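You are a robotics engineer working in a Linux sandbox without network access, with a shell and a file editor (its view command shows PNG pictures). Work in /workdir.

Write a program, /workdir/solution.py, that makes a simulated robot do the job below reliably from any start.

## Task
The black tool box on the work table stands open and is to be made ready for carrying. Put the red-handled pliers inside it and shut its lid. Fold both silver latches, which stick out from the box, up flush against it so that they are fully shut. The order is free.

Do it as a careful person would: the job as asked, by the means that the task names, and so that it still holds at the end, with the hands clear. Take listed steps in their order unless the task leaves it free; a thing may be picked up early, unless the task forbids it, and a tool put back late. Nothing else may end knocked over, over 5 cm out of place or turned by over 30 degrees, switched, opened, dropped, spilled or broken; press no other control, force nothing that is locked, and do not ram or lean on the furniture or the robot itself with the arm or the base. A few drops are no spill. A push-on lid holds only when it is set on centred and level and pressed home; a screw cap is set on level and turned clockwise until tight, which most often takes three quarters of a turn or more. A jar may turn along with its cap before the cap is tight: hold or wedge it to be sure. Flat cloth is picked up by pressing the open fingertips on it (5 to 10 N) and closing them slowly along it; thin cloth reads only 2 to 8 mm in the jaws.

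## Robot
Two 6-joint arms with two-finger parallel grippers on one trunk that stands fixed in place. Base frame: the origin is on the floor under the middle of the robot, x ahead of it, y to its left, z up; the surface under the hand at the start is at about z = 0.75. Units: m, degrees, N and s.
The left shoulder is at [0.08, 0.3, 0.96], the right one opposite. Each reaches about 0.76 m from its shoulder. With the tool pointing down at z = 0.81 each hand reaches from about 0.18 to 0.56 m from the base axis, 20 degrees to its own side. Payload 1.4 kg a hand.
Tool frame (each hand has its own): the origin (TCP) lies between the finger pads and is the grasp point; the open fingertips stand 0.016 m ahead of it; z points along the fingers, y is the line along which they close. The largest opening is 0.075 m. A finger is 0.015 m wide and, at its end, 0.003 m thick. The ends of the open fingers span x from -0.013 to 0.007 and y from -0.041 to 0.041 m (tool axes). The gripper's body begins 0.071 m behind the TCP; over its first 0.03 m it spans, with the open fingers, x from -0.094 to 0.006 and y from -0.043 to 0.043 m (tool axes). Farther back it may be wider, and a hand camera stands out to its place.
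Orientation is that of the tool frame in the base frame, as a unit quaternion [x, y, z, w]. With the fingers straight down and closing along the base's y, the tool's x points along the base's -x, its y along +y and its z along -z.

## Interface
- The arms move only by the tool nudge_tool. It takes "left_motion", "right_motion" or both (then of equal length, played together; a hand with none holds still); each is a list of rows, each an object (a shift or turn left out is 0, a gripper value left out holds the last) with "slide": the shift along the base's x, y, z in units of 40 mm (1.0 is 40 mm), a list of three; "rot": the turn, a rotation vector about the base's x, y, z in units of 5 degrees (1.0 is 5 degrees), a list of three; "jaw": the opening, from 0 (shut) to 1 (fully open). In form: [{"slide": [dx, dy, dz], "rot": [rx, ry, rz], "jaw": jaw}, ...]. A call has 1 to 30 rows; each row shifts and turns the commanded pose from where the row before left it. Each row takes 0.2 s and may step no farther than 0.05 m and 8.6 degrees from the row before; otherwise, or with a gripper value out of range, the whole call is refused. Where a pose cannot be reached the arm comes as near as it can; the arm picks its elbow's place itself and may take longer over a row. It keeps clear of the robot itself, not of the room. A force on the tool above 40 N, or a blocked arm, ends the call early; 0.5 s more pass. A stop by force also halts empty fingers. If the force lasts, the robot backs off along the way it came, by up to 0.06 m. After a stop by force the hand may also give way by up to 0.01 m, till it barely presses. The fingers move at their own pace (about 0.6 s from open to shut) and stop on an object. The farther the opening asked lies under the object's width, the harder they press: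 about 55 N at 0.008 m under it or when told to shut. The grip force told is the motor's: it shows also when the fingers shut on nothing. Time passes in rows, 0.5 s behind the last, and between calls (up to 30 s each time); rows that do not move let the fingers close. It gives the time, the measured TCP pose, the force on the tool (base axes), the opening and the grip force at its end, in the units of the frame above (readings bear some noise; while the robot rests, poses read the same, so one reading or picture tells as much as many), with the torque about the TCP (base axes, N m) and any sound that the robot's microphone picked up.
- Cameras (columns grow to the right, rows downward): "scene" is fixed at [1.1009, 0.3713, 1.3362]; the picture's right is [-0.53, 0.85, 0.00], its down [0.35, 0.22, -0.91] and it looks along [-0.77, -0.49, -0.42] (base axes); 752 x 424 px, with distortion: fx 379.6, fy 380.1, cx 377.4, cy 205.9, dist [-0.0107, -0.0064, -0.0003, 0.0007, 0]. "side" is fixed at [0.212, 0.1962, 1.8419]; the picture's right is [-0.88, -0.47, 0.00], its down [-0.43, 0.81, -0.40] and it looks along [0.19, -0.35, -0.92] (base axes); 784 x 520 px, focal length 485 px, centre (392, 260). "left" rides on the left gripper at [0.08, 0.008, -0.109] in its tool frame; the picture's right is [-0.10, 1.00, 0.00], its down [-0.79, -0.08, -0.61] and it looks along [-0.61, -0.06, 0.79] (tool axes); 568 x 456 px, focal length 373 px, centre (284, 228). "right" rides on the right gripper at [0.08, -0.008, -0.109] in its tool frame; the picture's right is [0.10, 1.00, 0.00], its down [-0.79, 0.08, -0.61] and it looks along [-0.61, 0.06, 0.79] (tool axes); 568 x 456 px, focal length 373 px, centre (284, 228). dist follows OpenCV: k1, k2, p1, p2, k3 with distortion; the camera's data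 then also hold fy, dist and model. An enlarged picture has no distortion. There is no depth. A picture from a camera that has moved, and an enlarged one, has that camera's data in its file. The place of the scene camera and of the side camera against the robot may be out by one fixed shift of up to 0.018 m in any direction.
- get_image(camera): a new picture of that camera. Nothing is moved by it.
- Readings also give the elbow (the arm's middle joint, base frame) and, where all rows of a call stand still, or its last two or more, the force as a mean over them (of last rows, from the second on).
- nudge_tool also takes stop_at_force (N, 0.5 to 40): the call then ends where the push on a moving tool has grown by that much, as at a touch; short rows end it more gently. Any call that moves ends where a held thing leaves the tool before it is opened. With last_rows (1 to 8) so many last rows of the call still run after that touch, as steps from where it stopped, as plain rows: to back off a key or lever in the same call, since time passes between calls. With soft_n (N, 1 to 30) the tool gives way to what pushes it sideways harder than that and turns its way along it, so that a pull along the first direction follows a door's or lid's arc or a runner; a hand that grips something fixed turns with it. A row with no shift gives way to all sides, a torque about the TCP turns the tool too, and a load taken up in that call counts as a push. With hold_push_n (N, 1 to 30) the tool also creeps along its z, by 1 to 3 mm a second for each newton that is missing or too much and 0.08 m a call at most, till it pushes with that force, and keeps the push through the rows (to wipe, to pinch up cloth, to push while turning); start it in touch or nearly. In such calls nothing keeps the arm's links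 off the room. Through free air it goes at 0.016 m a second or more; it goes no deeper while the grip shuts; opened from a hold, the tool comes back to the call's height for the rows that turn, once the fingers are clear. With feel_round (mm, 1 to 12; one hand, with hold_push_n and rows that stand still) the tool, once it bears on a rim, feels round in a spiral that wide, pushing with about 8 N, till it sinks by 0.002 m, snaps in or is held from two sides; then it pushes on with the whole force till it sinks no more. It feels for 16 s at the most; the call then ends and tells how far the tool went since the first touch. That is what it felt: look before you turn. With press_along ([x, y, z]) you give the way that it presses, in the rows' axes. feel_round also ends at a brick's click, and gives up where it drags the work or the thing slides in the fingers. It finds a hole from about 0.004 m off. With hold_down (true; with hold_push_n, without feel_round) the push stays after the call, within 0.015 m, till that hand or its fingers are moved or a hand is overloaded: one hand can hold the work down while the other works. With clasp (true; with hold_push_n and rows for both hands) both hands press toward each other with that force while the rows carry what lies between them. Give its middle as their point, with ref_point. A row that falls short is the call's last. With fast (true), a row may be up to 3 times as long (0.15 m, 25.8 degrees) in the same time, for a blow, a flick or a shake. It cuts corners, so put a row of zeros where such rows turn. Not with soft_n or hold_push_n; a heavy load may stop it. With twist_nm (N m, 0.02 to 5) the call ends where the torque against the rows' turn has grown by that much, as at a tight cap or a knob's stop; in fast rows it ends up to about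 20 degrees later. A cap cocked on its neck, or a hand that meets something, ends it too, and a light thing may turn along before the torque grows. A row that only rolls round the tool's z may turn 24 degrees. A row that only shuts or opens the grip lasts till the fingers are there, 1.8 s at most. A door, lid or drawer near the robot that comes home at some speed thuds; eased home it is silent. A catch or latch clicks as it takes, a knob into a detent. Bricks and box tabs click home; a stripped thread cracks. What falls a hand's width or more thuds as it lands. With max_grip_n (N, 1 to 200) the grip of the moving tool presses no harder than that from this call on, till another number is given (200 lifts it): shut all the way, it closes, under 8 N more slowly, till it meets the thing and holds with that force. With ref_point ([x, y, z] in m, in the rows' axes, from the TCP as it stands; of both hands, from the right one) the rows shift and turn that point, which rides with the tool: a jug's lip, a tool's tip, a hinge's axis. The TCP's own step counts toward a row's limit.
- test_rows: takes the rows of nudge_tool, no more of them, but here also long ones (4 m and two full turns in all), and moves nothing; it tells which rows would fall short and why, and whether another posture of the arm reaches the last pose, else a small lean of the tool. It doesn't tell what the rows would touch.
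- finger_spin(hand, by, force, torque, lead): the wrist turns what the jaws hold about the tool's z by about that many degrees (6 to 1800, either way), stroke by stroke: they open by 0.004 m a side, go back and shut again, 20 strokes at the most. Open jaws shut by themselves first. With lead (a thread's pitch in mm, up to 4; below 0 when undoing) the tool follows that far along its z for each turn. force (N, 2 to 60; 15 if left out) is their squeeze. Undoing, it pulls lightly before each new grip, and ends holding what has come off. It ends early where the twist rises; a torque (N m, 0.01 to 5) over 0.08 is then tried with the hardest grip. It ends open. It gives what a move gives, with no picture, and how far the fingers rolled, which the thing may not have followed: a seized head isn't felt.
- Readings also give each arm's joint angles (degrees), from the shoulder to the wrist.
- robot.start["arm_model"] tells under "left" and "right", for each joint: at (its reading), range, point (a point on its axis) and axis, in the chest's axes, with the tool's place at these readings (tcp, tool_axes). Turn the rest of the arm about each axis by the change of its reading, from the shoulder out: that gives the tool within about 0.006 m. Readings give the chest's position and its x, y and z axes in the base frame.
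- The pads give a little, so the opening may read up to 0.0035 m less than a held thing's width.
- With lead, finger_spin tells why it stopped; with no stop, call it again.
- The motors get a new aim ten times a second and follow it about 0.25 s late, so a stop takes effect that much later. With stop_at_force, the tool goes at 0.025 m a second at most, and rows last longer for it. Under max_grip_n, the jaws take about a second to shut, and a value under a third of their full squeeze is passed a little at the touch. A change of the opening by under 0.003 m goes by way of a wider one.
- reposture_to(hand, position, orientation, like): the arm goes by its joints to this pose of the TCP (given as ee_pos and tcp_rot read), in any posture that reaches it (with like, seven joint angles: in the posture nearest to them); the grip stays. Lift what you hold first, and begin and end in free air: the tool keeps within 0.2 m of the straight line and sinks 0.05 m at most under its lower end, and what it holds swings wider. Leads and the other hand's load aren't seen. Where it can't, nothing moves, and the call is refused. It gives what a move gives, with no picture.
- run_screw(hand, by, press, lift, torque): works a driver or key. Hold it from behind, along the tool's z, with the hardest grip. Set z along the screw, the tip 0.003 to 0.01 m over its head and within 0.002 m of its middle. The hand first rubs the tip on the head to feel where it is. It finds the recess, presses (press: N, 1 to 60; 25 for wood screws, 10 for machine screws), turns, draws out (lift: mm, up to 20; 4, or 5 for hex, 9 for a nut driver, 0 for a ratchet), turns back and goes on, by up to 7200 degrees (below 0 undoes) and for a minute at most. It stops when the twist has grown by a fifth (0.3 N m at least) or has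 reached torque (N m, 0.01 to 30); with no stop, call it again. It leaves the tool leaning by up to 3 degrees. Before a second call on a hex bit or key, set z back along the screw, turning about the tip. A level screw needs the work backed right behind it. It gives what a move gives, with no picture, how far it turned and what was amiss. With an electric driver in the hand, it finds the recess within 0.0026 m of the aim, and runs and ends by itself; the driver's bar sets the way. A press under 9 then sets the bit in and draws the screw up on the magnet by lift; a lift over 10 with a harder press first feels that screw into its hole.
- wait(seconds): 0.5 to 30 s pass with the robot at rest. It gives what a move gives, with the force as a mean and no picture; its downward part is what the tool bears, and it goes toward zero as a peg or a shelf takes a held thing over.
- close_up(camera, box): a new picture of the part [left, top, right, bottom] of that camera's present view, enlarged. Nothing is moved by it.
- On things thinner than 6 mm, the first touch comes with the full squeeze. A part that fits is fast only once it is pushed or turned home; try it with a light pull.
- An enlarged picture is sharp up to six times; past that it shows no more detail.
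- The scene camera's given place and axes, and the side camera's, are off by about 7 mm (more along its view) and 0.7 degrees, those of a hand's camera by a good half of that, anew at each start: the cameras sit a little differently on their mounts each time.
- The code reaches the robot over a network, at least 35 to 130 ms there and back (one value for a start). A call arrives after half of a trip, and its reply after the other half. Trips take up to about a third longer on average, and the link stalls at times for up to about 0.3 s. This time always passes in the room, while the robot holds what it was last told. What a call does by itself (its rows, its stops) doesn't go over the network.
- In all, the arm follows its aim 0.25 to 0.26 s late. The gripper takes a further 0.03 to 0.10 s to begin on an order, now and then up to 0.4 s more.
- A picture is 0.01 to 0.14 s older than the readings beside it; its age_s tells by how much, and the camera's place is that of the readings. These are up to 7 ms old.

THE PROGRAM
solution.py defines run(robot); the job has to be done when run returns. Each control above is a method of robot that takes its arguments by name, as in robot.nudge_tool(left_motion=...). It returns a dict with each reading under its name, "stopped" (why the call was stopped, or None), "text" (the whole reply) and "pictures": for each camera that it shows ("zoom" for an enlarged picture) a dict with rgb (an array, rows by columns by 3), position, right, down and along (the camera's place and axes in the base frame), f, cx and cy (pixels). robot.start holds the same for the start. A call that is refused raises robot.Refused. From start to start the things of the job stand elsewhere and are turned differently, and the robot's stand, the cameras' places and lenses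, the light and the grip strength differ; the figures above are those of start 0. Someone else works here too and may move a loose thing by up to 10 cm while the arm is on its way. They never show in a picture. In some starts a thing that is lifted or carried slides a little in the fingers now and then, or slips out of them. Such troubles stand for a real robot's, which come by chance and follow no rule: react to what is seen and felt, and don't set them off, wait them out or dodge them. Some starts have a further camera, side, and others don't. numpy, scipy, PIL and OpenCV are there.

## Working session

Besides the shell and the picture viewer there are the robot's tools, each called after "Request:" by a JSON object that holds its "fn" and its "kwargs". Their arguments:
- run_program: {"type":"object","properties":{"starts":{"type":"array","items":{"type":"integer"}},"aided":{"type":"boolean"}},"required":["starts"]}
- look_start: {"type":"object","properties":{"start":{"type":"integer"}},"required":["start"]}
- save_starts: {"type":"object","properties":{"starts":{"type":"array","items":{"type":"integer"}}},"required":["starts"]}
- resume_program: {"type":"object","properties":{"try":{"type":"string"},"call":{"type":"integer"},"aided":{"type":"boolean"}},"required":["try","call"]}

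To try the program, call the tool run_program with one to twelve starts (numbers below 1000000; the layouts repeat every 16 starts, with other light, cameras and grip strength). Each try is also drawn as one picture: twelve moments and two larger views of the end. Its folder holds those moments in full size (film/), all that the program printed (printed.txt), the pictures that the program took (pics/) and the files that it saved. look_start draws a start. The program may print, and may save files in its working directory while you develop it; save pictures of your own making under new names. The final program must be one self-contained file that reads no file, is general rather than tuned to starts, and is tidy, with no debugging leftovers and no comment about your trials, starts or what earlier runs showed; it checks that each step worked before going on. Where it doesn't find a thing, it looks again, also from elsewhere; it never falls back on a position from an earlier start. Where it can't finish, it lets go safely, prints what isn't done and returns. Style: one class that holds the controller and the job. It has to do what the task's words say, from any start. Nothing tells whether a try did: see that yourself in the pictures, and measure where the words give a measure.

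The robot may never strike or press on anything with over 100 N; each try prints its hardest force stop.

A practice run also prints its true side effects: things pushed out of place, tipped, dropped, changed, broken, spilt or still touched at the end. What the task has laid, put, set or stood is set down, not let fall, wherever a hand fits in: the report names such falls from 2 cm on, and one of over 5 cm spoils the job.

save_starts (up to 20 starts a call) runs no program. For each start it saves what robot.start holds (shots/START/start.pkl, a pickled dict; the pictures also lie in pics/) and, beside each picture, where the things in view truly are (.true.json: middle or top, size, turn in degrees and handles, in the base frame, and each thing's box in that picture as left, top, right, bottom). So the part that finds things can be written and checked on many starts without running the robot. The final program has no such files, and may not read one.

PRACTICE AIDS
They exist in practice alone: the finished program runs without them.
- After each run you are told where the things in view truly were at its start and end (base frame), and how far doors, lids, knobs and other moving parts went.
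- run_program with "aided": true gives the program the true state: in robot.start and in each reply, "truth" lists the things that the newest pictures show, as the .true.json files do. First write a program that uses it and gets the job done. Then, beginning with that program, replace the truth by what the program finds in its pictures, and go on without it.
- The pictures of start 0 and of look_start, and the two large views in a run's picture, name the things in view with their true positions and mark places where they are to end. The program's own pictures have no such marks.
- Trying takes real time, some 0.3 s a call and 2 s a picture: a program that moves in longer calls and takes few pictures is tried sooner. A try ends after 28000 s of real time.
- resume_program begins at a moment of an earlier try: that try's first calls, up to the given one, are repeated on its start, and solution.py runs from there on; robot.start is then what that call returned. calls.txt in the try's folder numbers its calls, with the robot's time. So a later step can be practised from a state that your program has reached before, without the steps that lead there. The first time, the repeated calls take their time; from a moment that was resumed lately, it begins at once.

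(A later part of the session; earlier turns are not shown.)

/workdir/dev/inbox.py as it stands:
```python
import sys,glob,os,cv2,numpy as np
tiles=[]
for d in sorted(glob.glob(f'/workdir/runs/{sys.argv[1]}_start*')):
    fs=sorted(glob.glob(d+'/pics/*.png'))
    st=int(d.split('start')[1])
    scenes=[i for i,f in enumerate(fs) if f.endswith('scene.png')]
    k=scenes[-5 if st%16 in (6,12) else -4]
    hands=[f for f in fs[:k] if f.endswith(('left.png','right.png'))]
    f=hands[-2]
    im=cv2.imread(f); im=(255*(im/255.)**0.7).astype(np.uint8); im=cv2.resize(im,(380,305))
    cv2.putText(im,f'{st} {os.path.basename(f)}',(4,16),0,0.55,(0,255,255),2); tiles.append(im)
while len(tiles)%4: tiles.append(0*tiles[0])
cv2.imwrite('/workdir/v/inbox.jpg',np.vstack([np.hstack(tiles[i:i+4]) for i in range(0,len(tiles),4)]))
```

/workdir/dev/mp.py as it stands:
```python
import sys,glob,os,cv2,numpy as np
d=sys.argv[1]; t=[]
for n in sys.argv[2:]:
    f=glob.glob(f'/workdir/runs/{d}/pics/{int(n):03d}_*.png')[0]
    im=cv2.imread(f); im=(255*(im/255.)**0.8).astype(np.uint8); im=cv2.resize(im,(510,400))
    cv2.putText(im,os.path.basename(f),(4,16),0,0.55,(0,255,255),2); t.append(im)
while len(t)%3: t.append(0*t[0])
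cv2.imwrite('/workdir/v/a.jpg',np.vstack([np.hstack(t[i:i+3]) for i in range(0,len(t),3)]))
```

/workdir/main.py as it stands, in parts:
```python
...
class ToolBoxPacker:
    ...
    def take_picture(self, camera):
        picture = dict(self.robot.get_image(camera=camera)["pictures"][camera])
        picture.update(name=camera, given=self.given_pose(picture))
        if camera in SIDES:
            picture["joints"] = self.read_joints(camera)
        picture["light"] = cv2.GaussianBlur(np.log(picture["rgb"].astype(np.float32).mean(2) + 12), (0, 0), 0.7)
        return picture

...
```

Request:
{"fn": "run_program", "kwargs": {"starts": [2012,2013,2014,2015,40002,40009,612340,612344,880006,880011,933333,933344]}}

```text
start 2012: the program ran to its end; ended at 316 s after 122 calls; force stops 0; side effects: none; picture: runs/047_start2012/film.png
truly, at the start (base frame, m): pliers middle [0.534, -0.234, 0.758], turned 90.0 degrees; tool box top [0.591, 0.139, 0.76], turned -90.0 degrees; tool box lid middle [0.767, 0.133, 0.975], turned to 105.0 degrees (shut 0.0, open 105.0); left catch middle [0.462, 0.247, 0.841], turned to 100.0 degrees (shut 0.0, open 100.0); right catch middle [0.463, 0.027, 0.835], turned to 100.0 degrees (shut 0.0, open 100.0); tool box middle [0.59, 0.137, 0.82], turned -90.0 degrees; screw middle [0.736, -0.126, 0.821], turned -90.0 degrees; cross-head screwdriver middle [0.766, 0.05, 0.764], turned -95.0 degrees
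truly, at the end (base frame, m): tool box lid middle [0.584, 0.136, 0.921], turned to -0.0 degrees (shut 0.0, open 105.0); left catch middle [0.47, 0.246, 0.872], turned to 0.1 degrees (shut 0.0, open 100.0); right catch middle [0.471, 0.026, 0.869], turned to 0.0 degrees (shut 0.0, open 100.0)
truly, parts that move: tool box lid turns from 0 (shut) to 105 (open) degrees: 105 at the start, -0 to 105 on the way, -0 at the end; left catch turns from 0 (shut) to 100 (open) degrees: 100 at the start, 0.1 to 100 on the way, 0.1 at the end; right catch turns from 0 (shut) to 100 (open) degrees: 100 at the start, 0 to 100 on the way, 0 at the end
Done: the pliers are in the box, and its lid and both latches are shut.

start 2013: the program ran to its end; ended at 270 s after 94 calls; force stops 0; side effects: none; picture: runs/047_start2013/film.png
truly, at the start (base frame, m): pliers middle [0.242, -0.131, 0.758], turned -128.0 degrees; tool box top [0.587, 0.034, 0.76], turned -135.0 degrees; tool box lid middle [0.707, -0.095, 0.975], turned to 105.0 degrees (shut 0.0, open 105.0); left catch middle [0.572, 0.201, 0.841], turned to 100.0 degrees (shut 0.0, open 100.0); right catch middle [0.417, 0.045, 0.835], turned to 100.0 degrees (shut 0.0, open 100.0); screw middle [0.502, -0.256, 0.821], turned -135.0 degrees; screw middle [0.587, -0.351, 0.821], turned -135.0 degrees; chair seat middle [0.502, -0.527, 0.79], turned -135.0 degrees; screw middle [0.678, -0.227, 0.769], turned 156.0 degrees; screw middle [0.684, -0.224, 0.766], turned -90.0 degrees; screw middle [0.696, -0.232, 0.771], turned -19.0 degrees; tool box middle [0.585, 0.033, 0.82], turned -135.0 degrees; screw middle [0.705, -0.241, 0.77], turned -131.0 degrees; washer middle [0.703, -0.216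, 0.763], turned -75.0 degrees; screw middle [0.708, -0.216, 0.767], turned 75.0 degrees; screw middle [0.714, -0.235, 0.771], turned -158.0 degrees
truly, at the end (base frame, m): tool box lid middle [0.578, 0.033, 0.921], turned to -0.0 degrees (shut 0.0, open 105.0); left catch middle [0.572, 0.191, 0.872], turned to 0.0 degrees (shut 0.0, open 100.0); right catch middle [0.421, 0.031, 0.868], turned to 0.0 degrees (shut 0.0, open 100.0); chair seat middle [0.502, -0.527, 0.79], turned -135.0 degrees; flat screwdriver middle [0.301, -0.714, 0.764], turned -39.0 degrees; screw middle [0.587, -0.351, 0.821], turned -135.0 degrees; tension knob middle [0.124, -0.815, 0.846], turned to 720.0 degrees (shut 0.0, open 2160.0); gas lift column middle [0.185, -0.869, 1.078], slid to 0.1 (shut 0.0, open 0.1)
truly, parts that move: tool box lid turns from 0 (shut) to 105 (open) degrees: 105 at the start, -0 to 105 on the way, -0 at the end; left catch turns from 0 (shut) to 100 (open) degrees: 100 at the start, -0 to 100 on the way, 0 at the end; right catch turns from 0 (shut) to 100 (open) degrees: 100 at the start, 0 to 100 on the way, 0 at the end; gas lift column slides from 0 (shut) to 100 (open) mm: 100 at the start, 100 to 100 on the way, 100 at the end; tension knob turns from 0 (shut) to 2160 (open) degrees: 720 at the start, 720 to 720 on the way, 720 at the end
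Trying again: left hand: stopped in row 30 (left hand): the held thing left the tool; the commanded pose is now the measured one.
Done: the pliers are in the box, and its lid and both latches are shut.

start 2014: the program ran to its end; ended at 749 s after 375 calls; force stops 0; side effects: none; picture: runs/047_start2014/film.png
truly, at the start (base frame, m): pliers middle [0.27, -0.327, 0.758], turned 12.0 degrees; tool box top [0.587, -0.036, 0.76], turned -135.0 degrees; tool box lid middle [0.707, -0.165, 0.975], turned to 105.0 degrees (shut 0.0, open 105.0); left catch middle [0.572, 0.13, 0.841], turned to 100.0 degrees (shut 0.0, open 100.0); right catch middle [0.417, -0.025, 0.835], turned to 100.0 degrees (shut 0.0, open 100.0); screw middle [0.502, -0.327, 0.821], turned -135.0 degrees; screw middle [0.678, -0.298, 0.769], turned 156.0 degrees; screw middle [0.684, -0.295, 0.766], turned -90.0 degrees; screw middle [0.693, -0.305, 0.766], turned 174.0 degrees; screw middle [0.696, -0.303, 0.771], turned -19.0 degrees; chair seat middle [0.502, -0.598, 0.79], turned -135.0 degrees; screw middle [0.705, -0.312, 0.77], turned -131.0 degrees; washer middle [0.703, -0.286, 0.763], turned -75.0 degrees; screw middle [0.708, -0.287, 0.767], turned 75.0 degrees; screw middle [0.71, -0.266, 0.766], turned 48.0 degrees; tool box middle [0.585, -0.037, 0.82], turned -135.0 degrees
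truly, at the end (base frame, m): tool box lid middle [0.577, -0.037, 0.921], turned to -0.0 degrees (shut 0.0, open 105.0); left catch middle [0.571, 0.121, 0.872], turned to 0.0 degrees (shut 0.0, open 100.0); right catch middle [0.42, -0.038, 0.868], turned to 0.0 degrees (shut 0.0, open 100.0); screw middle [0.502, -0.327, 0.821], turned -135.0 degrees; chair seat middle [0.502, -0.598, 0.79], turned -135.0 degrees; screw middle [0.587, -0.422, 0.821], turned -135.0 degrees; flat screwdriver middle [0.301, -0.785, 0.764], turned -39.0 degrees
truly, parts that move: tool box lid turns from 0 (shut) to 105 (open) degrees: 105 at the start, -0 to 105 on the way, -0 at the end; left catch turns from 0 (shut) to 100 (open) degrees: 100 at the start, -0 to 100 on the way, 0 at the end; right catch turns from 0 (shut) to 100 (open) degrees: 100 at the start, 0 to 100 on the way, 0 at the end
Trying again: right hand: stopped in row 12 (right hand): the held thing left the tool; the commanded pose is now the measured one.
Trying again: the pliers have moved.
Trying again: something lies too close beside the pliers.
Trying again: something lies too close beside the pliers.
Done: the pliers are in the box, and its lid and both latches are shut.

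start 2015: the program ran to its end; ended at 441 s after 189 calls; force stops 0; side effects: none; picture: runs/047_start2015/film.png
truly, at the start (base frame, m): pliers middle [0.293, -0.112, 0.758], turned -75.0 degrees; tool box top [0.622, -0.001, 0.76], turned -135.0 degrees; tool box lid middle [0.742, -0.13, 0.975], turned to 105.0 degrees (shut 0.0, open 105.0); left catch middle [0.607, 0.166, 0.841], turned to 100.0 degrees (shut 0.0, open 100.0); right catch middle [0.452, 0.01, 0.835], turned to 100.0 degrees (shut 0.0, open 100.0); screw middle [0.537, -0.292, 0.821], turned -135.0 degrees; chair seat middle [0.538, -0.563, 0.79], turned -135.0 degrees; screw middle [0.713, -0.263, 0.769], turned 156.0 degrees; screw middle [0.732, -0.267, 0.771], turned -19.0 degrees; screw middle [0.74, -0.276, 0.77], turned -131.0 degrees; washer middle [0.731, -0.354, 0.751], turned -135.0 degrees; washer middle [0.738, -0.251, 0.763], turned -75.0 degrees; screw middle [0.744, -0.252, 0.767], turned 75.0 degrees; screw middle [0.749, -0.271, 0.771], turned -158.0 degrees; screw middle [0.746, -0.231, 0.766], turned 48.0 degrees; screw middle [0.751, -0.242, 0.766], turned -104.0 degrees
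truly, at the end (base frame, m): tool box lid middle [0.612, -0.001, 0.921], turned to -0.0 degrees (shut 0.0, open 105.0); left catch middle [0.606, 0.157, 0.872], turned to 0.1 degrees (shut 0.0, open 100.0); right catch middle [0.455, -0.003, 0.868], turned to 0.0 degrees (shut 0.0, open 100.0); chair seat middle [0.538, -0.563, 0.79], turned -135.0 degrees; flat screwdriver middle [0.336, -0.749, 0.764], turned -39.0 degrees; screw middle [0.622, -0.387, 0.821], turned -135.0 degrees; tension knob middle [0.159, -0.85, 0.846], turned to 720.0 degrees (shut 0.0, open 2160.0)
truly, parts that move: tool box lid turns from 0 (shut) to 105 (open) degrees: 105 at the start, -0 to 105 on the way, -0 at the end; left catch turns from 0 (shut) to 100 (open) degrees: 100 at the start, 0.1 to 100 on the way, 0.1 at the end; right catch turns from 0 (shut) to 100 (open) degrees: 100 at the start, 0 to 100 on the way, 0 at the end; tension knob turns from 0 (shut) to 2160 (open) degrees: 720 at the start, 720 to 720 on the way, 720 at the end; gas lift column slides from 0 (shut) to 100 (open) mm: 100 at the start, 100 to 100 on the way, 100 at the end
Trying again: left hand: stopped in row 20 (left hand): the held thing left the tool; the commanded pose is now the measured one.
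Trying again: left hand: stopped in row 13 (left hand): the held thing left the tool; the commanded pose is now the measured one.
Done: the pliers are in the box, and its lid and both latches are shut.

start 40002: the program ran to its end; ended at 583 s after 259 calls; force stops 1, the hardest at 40 N; side effects: none; picture: runs/047_start40002/film.png
truly, at the start (base frame, m): pliers middle [0.334, -0.149, 0.758], turned -129.0 degrees; tool box top [0.622, 0.07, 0.76], turned -135.0 degrees; tool box lid middle [0.742, -0.059, 0.975], turned to 105.0 degrees (shut 0.0, open 105.0); left catch middle [0.607, 0.236, 0.841], turned to 100.0 degrees (shut 0.0, open 100.0); right catch middle [0.452, 0.081, 0.835], turned to 100.0 degrees (shut 0.0, open 100.0); screw middle [0.537, -0.221, 0.821], turned -135.0 degrees; chair seat middle [0.538, -0.492, 0.79], turned -135.0 degrees; tool box middle [0.621, 0.069, 0.82], turned -135.0 degrees; flat screwdriver middle [0.336, -0.679, 0.764], turned -39.0 degrees; screw tray middle [0.771, -0.207, 0.77], turned -135.0 degrees; cross-head screwdriver middle [0.683, -0.117, 0.764], turned -140.0 degrees; screw middle [0.801, -0.264, 0.766], turned 123.0 degrees; screw middle [0.801, -0.253, 0.766], turned -41.0 degrees; screw middle [0.823, -0.226, 0.766], turned 60.0 degrees
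truly, at the end (base frame, m): tool box lid middle [0.615, 0.073, 0.921], turned to -0.0 degrees (shut 0.0, open 105.0); left catch middle [0.613, 0.231, 0.872], turned to 0.0 degrees (shut 0.0, open 100.0); right catch middle [0.458, 0.075, 0.869], turned to 0.0 degrees (shut 0.0, open 100.0); flat screwdriver middle [0.336, -0.679, 0.764], turned -39.0 degrees; chair seat middle [0.538, -0.492, 0.79], turned -135.0 degrees; tension knob middle [0.159, -0.78, 0.846], turned to 720.0 degrees (shut 0.0, open 2160.0); gas lift column middle [0.221, -0.834, 1.078], slid to 0.1 (shut 0.0, open 0.1); screw middle [0.537, -0.221, 0.821], turned -135.0 degrees; screw middle [0.622, -0.316, 0.821], turned -135.0 degrees; rocking housing middle [0.201, -0.816, 0.809], turned to -0.0 degrees (shut 0.0, open 12.0)
truly, parts that move: tool box lid turns from 0 (shut) to 105 (open) degrees: 105 at the start, -0 to 105 on the way, -0 at the end; left catch turns from 0 (shut) to 100 (open) degrees: 100 at the start, -0 to 100 on the way, 0 at the end; right catch turns from 0 (shut) to 100 (open) degrees: 100 at the start, 0 to 100 on the way, 0 at the end; tension knob turns from 0 (shut) to 2160 (open) degrees: 720 at the start, 720 to 720 on the way, 720 at the end; gas lift column slides from 0 (shut) to 100 (open) mm: 100 at the start, 100 to 100 on the way, 100 at the end; rocking housing turns from 0 (shut) to 12 (open) degrees: -0 at the start, -0 to -0 on the way, -0 at the end
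Trying again: the pliers have moved.
Trying again: something lies too close beside the pliers.
Trying again: right hand: a pose is out of reach.
Trying again: right hand: stopped in row 11 (right hand): the force on the tool passed its limit at 40 N (the readings are from after the stop); the commanded pose is now the measured one.
Done: the pliers are in the box, and its lid and both latches are shut.

start 40009: the program ran to its end; ended at 473 s after 198 calls; force stops 0; side effects: none; picture: runs/047_start40009/film.png
truly, at the start (base frame, m): pliers middle [0.394, -0.191, 0.758], turned -128.0 degrees; tool box top [0.622, 0.07, 0.76], turned -135.0 degrees; tool box lid middle [0.742, -0.059, 0.975], turned to 105.0 degrees (shut 0.0, open 105.0); left catch middle [0.607, 0.236, 0.841], turned to 100.0 degrees (shut 0.0, open 100.0); right catch middle [0.452, 0.081, 0.835], turned to 100.0 degrees (shut 0.0, open 100.0); chair seat middle [0.538, -0.492, 0.79], turned -135.0 degrees; tool box middle [0.621, 0.069, 0.82], turned -135.0 degrees; screw middle [0.713, -0.192, 0.769], turned 156.0 degrees; screw middle [0.732, -0.197, 0.771], turned -19.0 degrees; screw middle [0.74, -0.206, 0.77], turned -131.0 degrees; flat screwdriver middle [0.336, -0.679, 0.764], turned -39.0 degrees; screw middle [0.744, -0.181, 0.767], turned 75.0 degrees; screw middle [0.749, -0.2, 0.771], turned -158.0 degrees; screw middle [0.758, -0.225, 0.769], turned 87.0 degrees; screw middle [0.751, -0.172, 0.766], turned -104.0 degrees; screw middle [0.765, -0.2, 0.766], turned 86.0 degrees
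truly, at the end (base frame, m): tool box lid middle [0.615, 0.072, 0.921], turned to -0.0 degrees (shut 0.0, open 105.0); left catch middle [0.613, 0.23, 0.872], turned to 0.0 degrees (shut 0.0, open 100.0); right catch middle [0.458, 0.074, 0.869], turned to 0.0 degrees (shut 0.0, open 100.0); flat screwdriver middle [0.336, -0.679, 0.764], turned -39.0 degrees; chair seat middle [0.538, -0.492, 0.79], turned -135.0 degrees; tension knob middle [0.159, -0.78, 0.846], turned to 720.0 degrees (shut 0.0, open 2160.0); gas lift column middle [0.221, -0.834, 1.078], slid to 0.1 (shut 0.0, open 0.1); screw middle [0.537, -0.221, 0.821], turned -135.0 degrees; screw middle [0.622, -0.316, 0.821], turned -135.0 degrees; rocking housing middle [0.201, -0.816, 0.809], turned to -0.0 degrees (shut 0.0, open 12.0)
truly, parts that move: tool box lid turns from 0 (shut) to 105 (open) degrees: 105 at the start, -0 to 105 on the way, -0 at the end; left catch turns from 0 (shut) to 100 (open) degrees: 100 at the start, -0 to 100 on the way, 0 at the end; right catch turns from 0 (shut) to 100 (open) degrees: 100 at the start, 0 to 100 on the way, 0 at the end; tension knob turns from 0 (shut) to 2160 (open) degrees: 720 at the start, 720 to 720 on the way, 720 at the end; gas lift column slides from 0 (shut) to 100 (open) mm: 100 at the start, 100 to 100 on the way, 100 at the end; rocking housing turns from 0 (shut) to 12 (open) degrees: -0 at the start, -0 to -0 on the way, -0 at the end
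Trying again: something lies too close beside the pliers.
Trying again: left hand: stopped in row 11 (left hand): the held thing left the tool; the commanded pose is now the measured one.
Done: the pliers are in the box, and its lid and both latches are shut.

start 612340: the program ran to its end; ended at 272 s after 102 calls; force stops 0; side effects: none; picture: runs/047_start612340/film.png
truly, at the start (base frame, m): pliers middle [0.287, -0.126, 0.758], turned -174.0 degrees; tool box top [0.658, 0.034, 0.76], turned -135.0 degrees; tool box lid middle [0.778, -0.095, 0.975], turned to 105.0 degrees (shut 0.0, open 105.0); left catch middle [0.642, 0.201, 0.841], turned to 100.0 degrees (shut 0.0, open 100.0); right catch middle [0.487, 0.045, 0.835], turned to 100.0 degrees (shut 0.0, open 100.0); screw middle [0.573, -0.256, 0.821], turned -135.0 degrees; screw middle [0.658, -0.351, 0.821], turned -135.0 degrees; chair seat middle [0.573, -0.527, 0.79], turned -135.0 degrees; screw middle [0.749, -0.227, 0.769], turned 156.0 degrees; tool box middle [0.656, 0.033, 0.82], turned -135.0 degrees; screw middle [0.767, -0.232, 0.771], turned -19.0 degrees; screw middle [0.776, -0.241, 0.77], turned -131.0 degrees; flat screwdriver middle [0.372, -0.714, 0.764], turned -39.0 degrees; screw middle [0.779, -0.216, 0.767], turned 75.0 degrees; screw middle [0.788, -0.264, 0.766], turned -109.0 degrees; screw middle [0.785, -0.235, 0.771], turned -158.0 degrees
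truly, at the end (base frame, m): tool box lid middle [0.65, 0.037, 0.921], turned to -0.0 degrees (shut 0.0, open 105.0); left catch middle [0.648, 0.195, 0.872], turned to 0.1 degrees (shut 0.0, open 100.0); right catch middle [0.493, 0.039, 0.869], turned to 0.0 degrees (shut 0.0, open 100.0); flat screwdriver middle [0.372, -0.714, 0.764], turned -39.0 degrees; chair seat middle [0.573, -0.527, 0.79], turned -135.0 degrees; tension knob middle [0.195, -0.815, 0.846], turned to 720.0 degrees (shut 0.0, open 2160.0); screw middle [0.573, -0.256, 0.821], turned -135.0 degrees; gas lift column middle [0.256, -0.869, 1.078], slid to 0.1 (shut 0.0, open 0.1); screw middle [0.658, -0.351, 0.821], turned -135.0 degrees; rocking housing middle [0.236, -0.852, 0.809], turned to -0.0 degrees (shut 0.0, open 12.0)
truly, parts that move: tool box lid turns from 0 (shut) to 105 (open) degrees: 105 at the start, -0 to 105 on the way, -0 at the end; left catch turns from 0 (shut) to 100 (open) degrees: 100 at the start, 0.1 to 100 on the way, 0.1 at the end; right catch turns from 0 (shut) to 100 (open) degrees: 100 at the start, 0 to 100 on the way, 0 at the end; tension knob turns from 0 (shut) to 2160 (open) degrees: 720 at the start, 720 to 720 on the way, 720 at the end; gas lift column slides from 0 (shut) to 100 (open) mm: 100 at the start, 100 to 100 on the way, 100 at the end; rocking housing turns from 0 (shut) to 12 (open) degrees: -0 at the start, -0 to -0 on the way, -0 at the end
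Done: the pliers are in the box, and its lid and both latches are shut.

start 612344: the program ran to its end; ended at 396 s after 162 calls; force stops 1, the hardest at 40 N; side effects: none; picture: runs/047_start612344/film.png
truly, at the start (base frame, m): pliers middle [0.39, -0.197, 0.758], turned -108.0 degrees; tool box top [0.658, 0.034, 0.76], turned -135.0 degrees; tool box lid middle [0.778, -0.095, 0.975], turned to 105.0 degrees (shut 0.0, open 105.0); left catch middle [0.642, 0.201, 0.841], turned to 100.0 degrees (shut 0.0, open 100.0); right catch middle [0.487, 0.045, 0.835], turned to 100.0 degrees (shut 0.0, open 100.0); screw middle [0.573, -0.256, 0.821], turned -135.0 degrees; screw middle [0.658, -0.351, 0.821], turned -135.0 degrees; chair seat middle [0.573, -0.527, 0.79], turned -135.0 degrees; screw middle [0.749, -0.227, 0.769], turned 156.0 degrees; tool box middle [0.656, 0.033, 0.82], turned -135.0 degrees; washer middle [0.766, -0.319, 0.751], turned -135.0 degrees; screw middle [0.767, -0.232, 0.771], turned -19.0 degrees; screw middle [0.776, -0.241, 0.77], turned -131.0 degrees; screw middle [0.779, -0.216, 0.767], turned 75.0 degrees; screw middle [0.793, -0.283, 0.766], turned -138.0 degrees; screw middle [0.794, -0.26, 0.769], turned 87.0 degrees
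truly, at the end (base frame, m): tool box lid middle [0.65, 0.037, 0.921], turned to -0.0 degrees (shut 0.0, open 105.0); left catch middle [0.648, 0.196, 0.872], turned to 0.1 degrees (shut 0.0, open 100.0); right catch middle [0.493, 0.039, 0.869], turned to 0.0 degrees (shut 0.0, open 100.0); flat screwdriver middle [0.372, -0.714, 0.764], turned -39.0 degrees; chair seat middle [0.573, -0.527, 0.79], turned -135.0 degrees; screw middle [0.573, -0.256, 0.821], turned -135.0 degrees; tension knob middle [0.195, -0.815, 0.846], turned to 720.0 degrees (shut 0.0, open 2160.0); gas lift column middle [0.256, -0.869, 1.078], slid to 0.1 (shut 0.0, open 0.1); screw middle [0.658, -0.351, 0.821], turned -135.0 degrees; rocking housing middle [0.236, -0.852, 0.809], turned to -0.0 degrees (shut 0.0, open 12.0)
truly, parts that move: tool box lid turns from 0 (shut) to 105 (open) degrees: 105 at the start, -0 to 105 on the way, -0 at the end; left catch turns from 0 (shut) to 100 (open) degrees: 100 at the start, 0.1 to 100 on the way, 0.1 at the end; right catch turns from 0 (shut) to 100 (open) degrees: 100 at the start, 0 to 100 on the way, 0 at the end; tension knob turns from 0 (shut) to 2160 (open) degrees: 720 at the start, 720 to 720 on the way, 720 at the end; gas lift column slides from 0 (shut) to 100 (open) mm: 100 at the start, 100 to 100 on the way, 100 at the end; rocking housing turns from 0 (shut) to 12 (open) degrees: -0 at the start, -0 to -0 on the way, -0 at the end
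Trying again: the pliers have moved.
Trying again: right hand: stopped in row 1 (right hand): the force on the tool passed its limit at 40 N (the readings are from after the stop); the commanded pose is now the measured one.
Done: the pliers are in the box, and its lid and both latches are shut.

start 880006: the program ran to its end; ended at 310 s after 115 calls; force stops 0; side effects: none; picture: runs/047_start880006/film.png
truly, at the start (base frame, m): pliers middle [0.473, -0.273, 0.758], turned 111.0 degrees; tool box top [0.591, 0.139, 0.76], turned -90.0 degrees; tool box lid middle [0.767, 0.133, 0.975], turned to 105.0 degrees (shut 0.0, open 105.0); left catch middle [0.462, 0.247, 0.841], turned to 100.0 degrees (shut 0.0, open 100.0); right catch middle [0.463, 0.027, 0.835], turned to 100.0 degrees (shut 0.0, open 100.0); tool box middle [0.59, 0.137, 0.82], turned -90.0 degrees; cross-head screwdriver middle [0.766, 0.05, 0.764], turned -95.0 degrees
truly, at the end (base frame, m): tool box lid middle [0.583, 0.135, 0.921], turned to -0.0 degrees (shut 0.0, open 105.0); left catch middle [0.47, 0.246, 0.872], turned to 0.0 degrees (shut 0.0, open 100.0); right catch middle [0.471, 0.026, 0.869], turned to 0.0 degrees (shut 0.0, open 100.0)
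truly, parts that move: tool box lid turns from 0 (shut) to 105 (open) degrees: 105 at the start, -0 to 105 on the way, -0 at the end; left catch turns from 0 (shut) to 100 (open) degrees: 100 at the start, -0 to 100 on the way, 0 at the end; right catch turns from 0 (shut) to 100 (open) degrees: 100 at the start, -0 to 100 on the way, 0 at the end
Done: the pliers are in the box, and its lid and both latches are shut.

start 880011: the program ran to its end; ended at 306 s after 109 calls; force stops 0; side effects: none; picture: runs/047_start880011/film.png
truly, at the start (base frame, m): pliers middle [0.239, -0.085, 0.758], turned 3.0 degrees; tool box top [0.552, 0.07, 0.76], turned -135.0 degrees; tool box lid middle [0.672, -0.059, 0.975], turned to 105.0 degrees (shut 0.0, open 105.0); left catch middle [0.536, 0.236, 0.841], turned to 100.0 degrees (shut 0.0, open 100.0); right catch middle [0.381, 0.081, 0.835], turned to 100.0 degrees (shut 0.0, open 100.0); screw middle [0.551, -0.316, 0.821], turned -135.0 degrees; chair seat middle [0.467, -0.492, 0.79], turned -135.0 degrees; screw middle [0.643, -0.192, 0.769], turned 156.0 degrees; tool box middle [0.55, 0.069, 0.82], turned -135.0 degrees; screw middle [0.661, -0.197, 0.771], turned -19.0 degrees; screw middle [0.67, -0.206, 0.77], turned -131.0 degrees; screw middle [0.688, -0.225, 0.769], turned 87.0 degrees; screw middle [0.679, -0.2, 0.771], turned -158.0 degrees; screw middle [0.673, -0.181, 0.767], turned 75.0 degrees; screw middle [0.701, -0.237, 0.766], turned 21.0 degrees; screw middle [0.68, -0.172, 0.766], turned -104.0 degrees
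truly, at the end (base frame, m): tool box lid middle [0.576, 0.036, 0.921], turned to -0.0 degrees (shut 0.0, open 105.0); left catch middle [0.533, 0.188, 0.87], turned to 0.1 degrees (shut 0.0, open 100.0); right catch middle [0.425, -0.004, 0.868], turned to 0.0 degrees (shut 0.0, open 100.0); chair seat middle [0.467, -0.492, 0.79], turned -135.0 degrees; flat screwdriver middle [0.266, -0.679, 0.764], turned -39.0 degrees; screw middle [0.551, -0.316, 0.821], turned -135.0 degrees; tension knob middle [0.089, -0.78, 0.846], turned to 720.0 degrees (shut 0.0, open 2160.0); gas lift column middle [0.15, -0.834, 1.078], slid to 0.1 (shut 0.0, open 0.1); screw middle [0.639, -0.404, 0.821], turned -135.0 degrees; rocking housing middle [0.13, -0.816, 0.809], turned to -0.0 degrees (shut 0.0, open 12.0)
truly, parts that move: tool box lid turns from 0 (shut) to 105 (open) degrees: 105 at the start, -0 to 105 on the way, -0 at the end; left catch turns from 0 (shut) to 100 (open) degrees: 100 at the start, 0.1 to 100 on the way, 0.1 at the end; right catch turns from 0 (shut) to 100 (open) degrees: 100 at the start, 0 to 100 on the way, 0 at the end; gas lift column slides from 0 (shut) to 100 (open) mm: 100 at the start, 100 to 100 on the way, 100 at the end; tension knob turns from 0 (shut) to 2160 (open) degrees: 720 at the start, 720 to 720 on the way, 720 at the end; rocking housing turns from 0 (shut) to 12 (open) degrees: -0 at the start, -0 to -0 on the way, -0 at the end
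Trying again: left hand: stopped in row 17 (left hand): the held thing left the tool; the commanded pose is now the measured one.
Done: the pliers are in the box, and its lid and both latches are shut.

start 933333: the program ran to its end; ended at 355 s after 150 calls; force stops 0; side effects: none; picture: runs/047_start933333/film.png
truly, at the start (base frame, m): pliers middle [0.298, -0.154, 0.758], turned 14.0 degrees; tool box top [0.622, 0.07, 0.76], turned -135.0 degrees; tool box lid middle [0.742, -0.059, 0.975], turned to 105.0 degrees (shut 0.0, open 105.0); left catch middle [0.607, 0.236, 0.841], turned to 100.0 degrees (shut 0.0, open 100.0); right catch middle [0.452, 0.081, 0.835], turned to 100.0 degrees (shut 0.0, open 100.0); screw middle [0.537, -0.221, 0.821], turned -135.0 degrees; chair seat middle [0.538, -0.492, 0.79], turned -135.0 degrees; tool box middle [0.621, 0.069, 0.82], turned -135.0 degrees; screw middle [0.713, -0.192, 0.769], turned 156.0 degrees; washer middle [0.731, -0.283, 0.751], turned -135.0 degrees; screw middle [0.732, -0.197, 0.771], turned -19.0 degrees; screw middle [0.74, -0.206, 0.77], turned -131.0 degrees; screw middle [0.744, -0.181, 0.767], turned 75.0 degrees; flat screwdriver middle [0.336, -0.679, 0.764], turned -39.0 degrees; screw middle [0.749, -0.2, 0.771], turned -158.0 degrees; screw middle [0.758, -0.225, 0.769], turned 87.0 degrees
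truly, at the end (base frame, m): tool box lid middle [0.614, 0.072, 0.921], turned to -0.0 degrees (shut 0.0, open 105.0); left catch middle [0.612, 0.23, 0.872], turned to 0.0 degrees (shut 0.0, open 100.0); right catch middle [0.457, 0.074, 0.869], turned to 0.0 degrees (shut 0.0, open 100.0); flat screwdriver middle [0.336, -0.679, 0.764], turned -39.0 degrees; chair seat middle [0.538, -0.492, 0.79], turned -135.0 degrees; tension knob middle [0.159, -0.78, 0.846], turned to 720.0 degrees (shut 0.0, open 2160.0); gas lift column middle [0.221, -0.834, 1.078], slid to 0.1 (shut 0.0, open 0.1); screw middle [0.622, -0.316, 0.821], turned -135.0 degrees; rocking housing middle [0.201, -0.816, 0.809], turned to -0.0 degrees (shut 0.0, open 12.0)
truly, parts that move: tool box lid turns from 0 (shut) to 105 (open) degrees: 105 at the start, -0 to 105 on the way, -0 at the end; left catch turns from 0 (shut) to 100 (open) degrees: 100 at the start, -0 to 100 on the way, 0 at the end; right catch turns from 0 (shut) to 100 (open) degrees: 100 at the start, 0 to 100 on the way, 0 at the end; tension knob turns from 0 (shut) to 2160 (open) degrees: 720 at the start, 720 to 720 on the way, 720 at the end; gas lift column slides from 0 (shut) to 100 (open) mm: 100 at the start, 100 to 100 on the way, 100 at the end; rocking housing turns from 0 (shut) to 12 (open) degrees: -0 at the start, -0 to -0 on the way, -0 at the end
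Trying again: left hand: a pose is out of reach.
Done: the pliers are in the box, and its lid and both latches are shut.

start 933344: the program ran to its end; ended at 258 s after 100 calls; force stops 0; side effects: none; picture: runs/047_start933344/film.png
truly, at the start (base frame, m): pliers middle [0.251, -0.132, 0.758], turned -123.0 degrees; tool box top [0.587, -0.036, 0.76], turned -135.0 degrees; tool box lid middle [0.707, -0.165, 0.975], turned to 105.0 degrees (shut 0.0, open 105.0); left catch middle [0.572, 0.13, 0.841], turned to 100.0 degrees (shut 0.0, open 100.0); right catch middle [0.417, -0.025, 0.835], turned to 100.0 degrees (shut 0.0, open 100.0); screw middle [0.502, -0.327, 0.821], turned -135.0 degrees; screw middle [0.678, -0.298, 0.769], turned 156.0 degrees; screw middle [0.684, -0.295, 0.766], turned -90.0 degrees; screw middle [0.696, -0.303, 0.771], turned -19.0 degrees; chair seat middle [0.502, -0.598, 0.79], turned -135.0 degrees; screw middle [0.705, -0.312, 0.77], turned -131.0 degrees; washer middle [0.703, -0.286, 0.763], turned -75.0 degrees; screw middle [0.708, -0.287, 0.767], turned 75.0 degrees; screw middle [0.71, -0.266, 0.766], turned 48.0 degrees; tool box middle [0.585, -0.037, 0.82], turned -135.0 degrees; screw middle [0.714, -0.306, 0.771], turned -158.0 degrees
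truly, at the end (base frame, m): tool box lid middle [0.578, -0.036, 0.921], turned to -0.0 degrees (shut 0.0, open 105.0); left catch middle [0.574, 0.122, 0.872], turned to 0.1 degrees (shut 0.0, open 100.0); right catch middle [0.421, -0.037, 0.869], turned to 0.0 degrees (shut 0.0, open 100.0); screw middle [0.502, -0.327, 0.821], turned -135.0 degrees; chair seat middle [0.502, -0.598, 0.79], turned -135.0 degrees; screw middle [0.587, -0.422, 0.821], turned -135.0 degrees; flat screwdriver middle [0.301, -0.785, 0.764], turned -39.0 degrees; screw middle [0.674, -0.51, 0.821], turned -135.0 degrees
truly, parts that move: tool box lid turns from 0 (shut) to 105 (open) degrees: 105 at the start, -0 to 105 on the way, -0 at the end; left catch turns from 0 (shut) to 100 (open) degrees: 100 at the start, 0.1 to 100 on the way, 0.1 at the end; right catch turns from 0 (shut) to 100 (open) degrees: 100 at the start, 0 to 100 on the way, 0 at the end
Done: the pliers are in the box, and its lid and both latches are shut.
```

```bash
cd /workdir && python dev/inbox.py 047; for s in 2013 880011; do ls runs/047_start$s/pics | grep png | tr '\n' ' '; echo; ls runs/047_start$s/film | tr '\n' ' '; echo; cat runs/047_start$s/calls.txt | sed -n 25,109p | sed -e 's/nudge_tool/n/;s/get_image/IMG/' | tr '\n' ';'; echo; done
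```

```text
000_left.png 000_right.png 000_scene.png 000_side.png 006_side.png 007_scene.png 008_side.png 011_right.png 016_left.png 018_left.png 026_left.png 038_left.png 042_side.png 043_scene.png 050_side.png 051_scene.png 054_right.png 055_side.png 056_scene.png 059_right.png 061_right.png 064_right.png 073_side.png 074_scene.png 078_right.png 079_side.png 080_scene.png 084_left.png 093_left.png 094_side.png 095_scene.png 097_left.png 110_left.png 111_side.png 112_scene.png 
00_0s.png 01_18s.png 02_57s.png 03_78s.png 04_106s.png 05_113s.png 06_137s.png 07_170s.png 08_194s.png 09_222s.png 10_245s.png 11_270s.png 
25 74.7 s n;26 75.5 s n;27 76.3 s n;28 77.0 s n;29 77.8 s n;30 78.6 s n;31 78.7 s IMG;32 82.4 s n;33 90.4 s n;34 90.5 s IMG;35 90.8 s IMG;36 106.4 s n;37 108.0 s n;38 112.4 s n;39 113.1 s reposture_to;40 113.2 s IMG;41 113.3 s IMG;42 125.0 s n;43 125.1 s IMG;44 126.8 s IMG;45 129.1 s IMG;46 137.3 s n;47 137.4 s IMG;48 140.4 s n;49 140.5 s IMG;50 158.1 s n;51 158.2 s IMG;52 162.8 s n;53 163.5 s n;54 165.5 s n;55 169.7 s n;56 174.9 s n;57 179.2 s n;58 179.3 s IMG;59 179.4 s IMG;60 188.5 s n;61 194.1 s n;62 194.2 s IMG;63 195.7 s IMG;64 195.7 s IMG;65 207.9 s n;66 213.2 s n;67 213.2 s IMG;68 215.6 s n;69 217.4 s n;70 218.2 s n;71 222.2 s n;72 222.9 s n;73 224.6 s n;74 229.8 s n;75 229.8 s IMG;76 231.3 s IMG;77 231.4 s IMG;78 242.6 s n;79 242.7 s IMG;80 245.2 s n;81 246.9 s n;82 247.7 s n;83 248.5 s n;84 252.4 s n;85 253.2 s n;86 254.0 s n;87 254.8 s n;88 256.4 s n;89 261.5 s n;90 261.6 s IMG;91 263.0 s IMG;92 263.1 s IMG;93 266.0 s n;94 270.2 s n;
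000_left.png 000_right.png 000_scene.png 000_side.png 006_side.png 007_scene.png 008_side.png 012_right.png 016_left.png 019_left.png 027_left.png 039_left.png 043_side.png 044_scene.png 048_left.png 058_side.png 059_scene.png 062_left.png 063_side.png 064_scene.png 067_left.png 069_left.png 073_right.png 081_side.png 082_scene.png 087_right.png 088_side.png 089_scene.png 091_right.png 092_side.png 093_scene.png 095_right.png 109_right.png 110_side.png 111_scene.png 115_left.png 126_left.png 127_side.png 128_scene.png 
00_0s.png 01_13s.png 02_61s.png 03_77s.png 04_105s.png 05_126s.png 06_142s.png 07_183s.png 08_214s.png 09_240s.png 10_277s.png 11_306s.png 
25 73.5 s n;26 74.2 s n;27 75.0 s n;28 75.8 s n;29 76.5 s n;30 77.3 s n;31 77.3 s IMG;32 81.3 s n;33 90.5 s n;34 90.6 s IMG;35 90.6 s IMG;36 105.3 s n;37 106.3 s n;38 106.4 s IMG;39 108.6 s n;40 112.4 s n;41 114.0 s n;42 115.5 s n;43 122.1 s n;44 125.1 s n;45 125.8 s reposture_to;46 125.9 s IMG;47 126.0 s IMG;48 138.5 s n;49 138.5 s IMG;50 140.1 s IMG;51 142.2 s IMG;52 150.5 s n;53 150.6 s IMG;54 156.3 s n;55 156.3 s IMG;56 172.3 s n;57 176.8 s n;58 176.8 s IMG;59 180.7 s n;60 182.6 s n;61 186.8 s n;62 191.9 s n;63 196.5 s n;64 196.6 s IMG;65 196.6 s IMG;66 206.8 s n;67 213.9 s n;68 214.7 s n;69 214.7 s IMG;70 216.0 s IMG;71 216.1 s IMG;72 225.3 s n;73 225.4 s IMG;74 226.8 s IMG;75 226.9 s IMG;76 238.0 s n;77 238.0 s IMG;78 240.5 s n;79 242.2 s n;80 243.0 s n;81 243.8 s n;82 244.5 s n;83 245.2 s n;84 249.4 s n;85 250.2 s n;86 250.9 s n;87 252.5 s n;88 259.3 s n;89 259.4 s IMG;90 260.8 s IMG;91 260.9 s IMG;92 271.2 s n;93 277.0 s n;94 277.1 s IMG;95 279.4 s n;96 281.2 s n;97 281.9 s n;98 285.9 s n;99 286.7 s n;100 287.4 s n;101 288.2 s n;102 289.7 s n;103 296.7 s n;104 296.7 s IMG;105 298.0 s IMG;106 298.1 s IMG;107 300.7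 s n;108 304.3 s n;109 305.9 s n;
```

View /workdir/v/inbox.jpg

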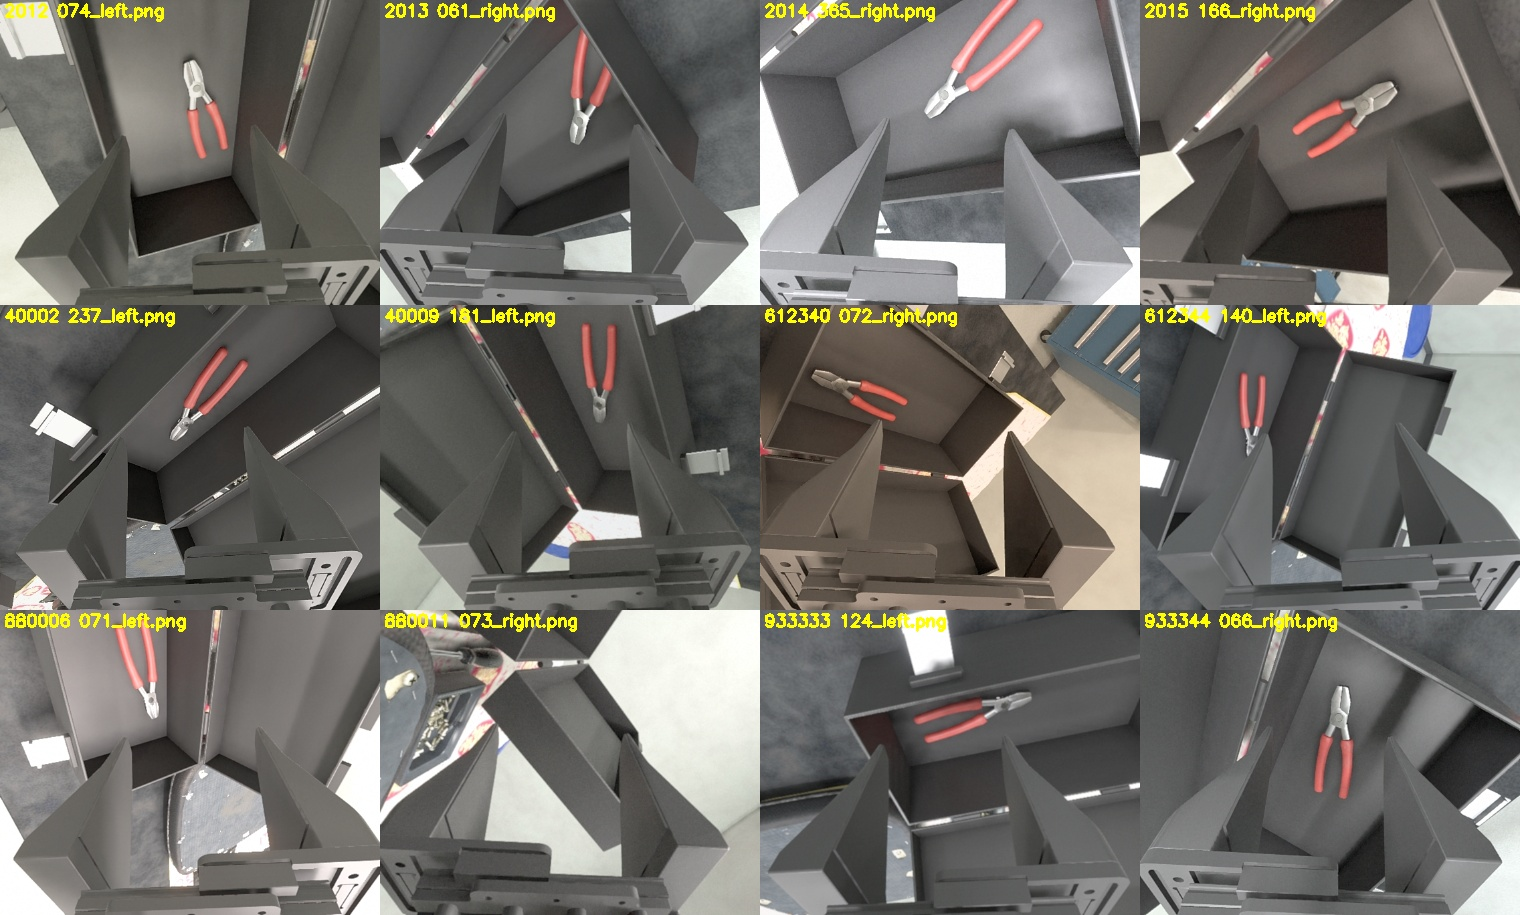

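```bash
cd /workdir && python dev/mp.py 047_start2013 38 42 43 50 51 54 && cp v/a.jpg v/b.jpg && python dev/mp.py 047_start880011 39 43 48 58 59 62 69 81 88 92 110 127
```

```text
(no output)
```

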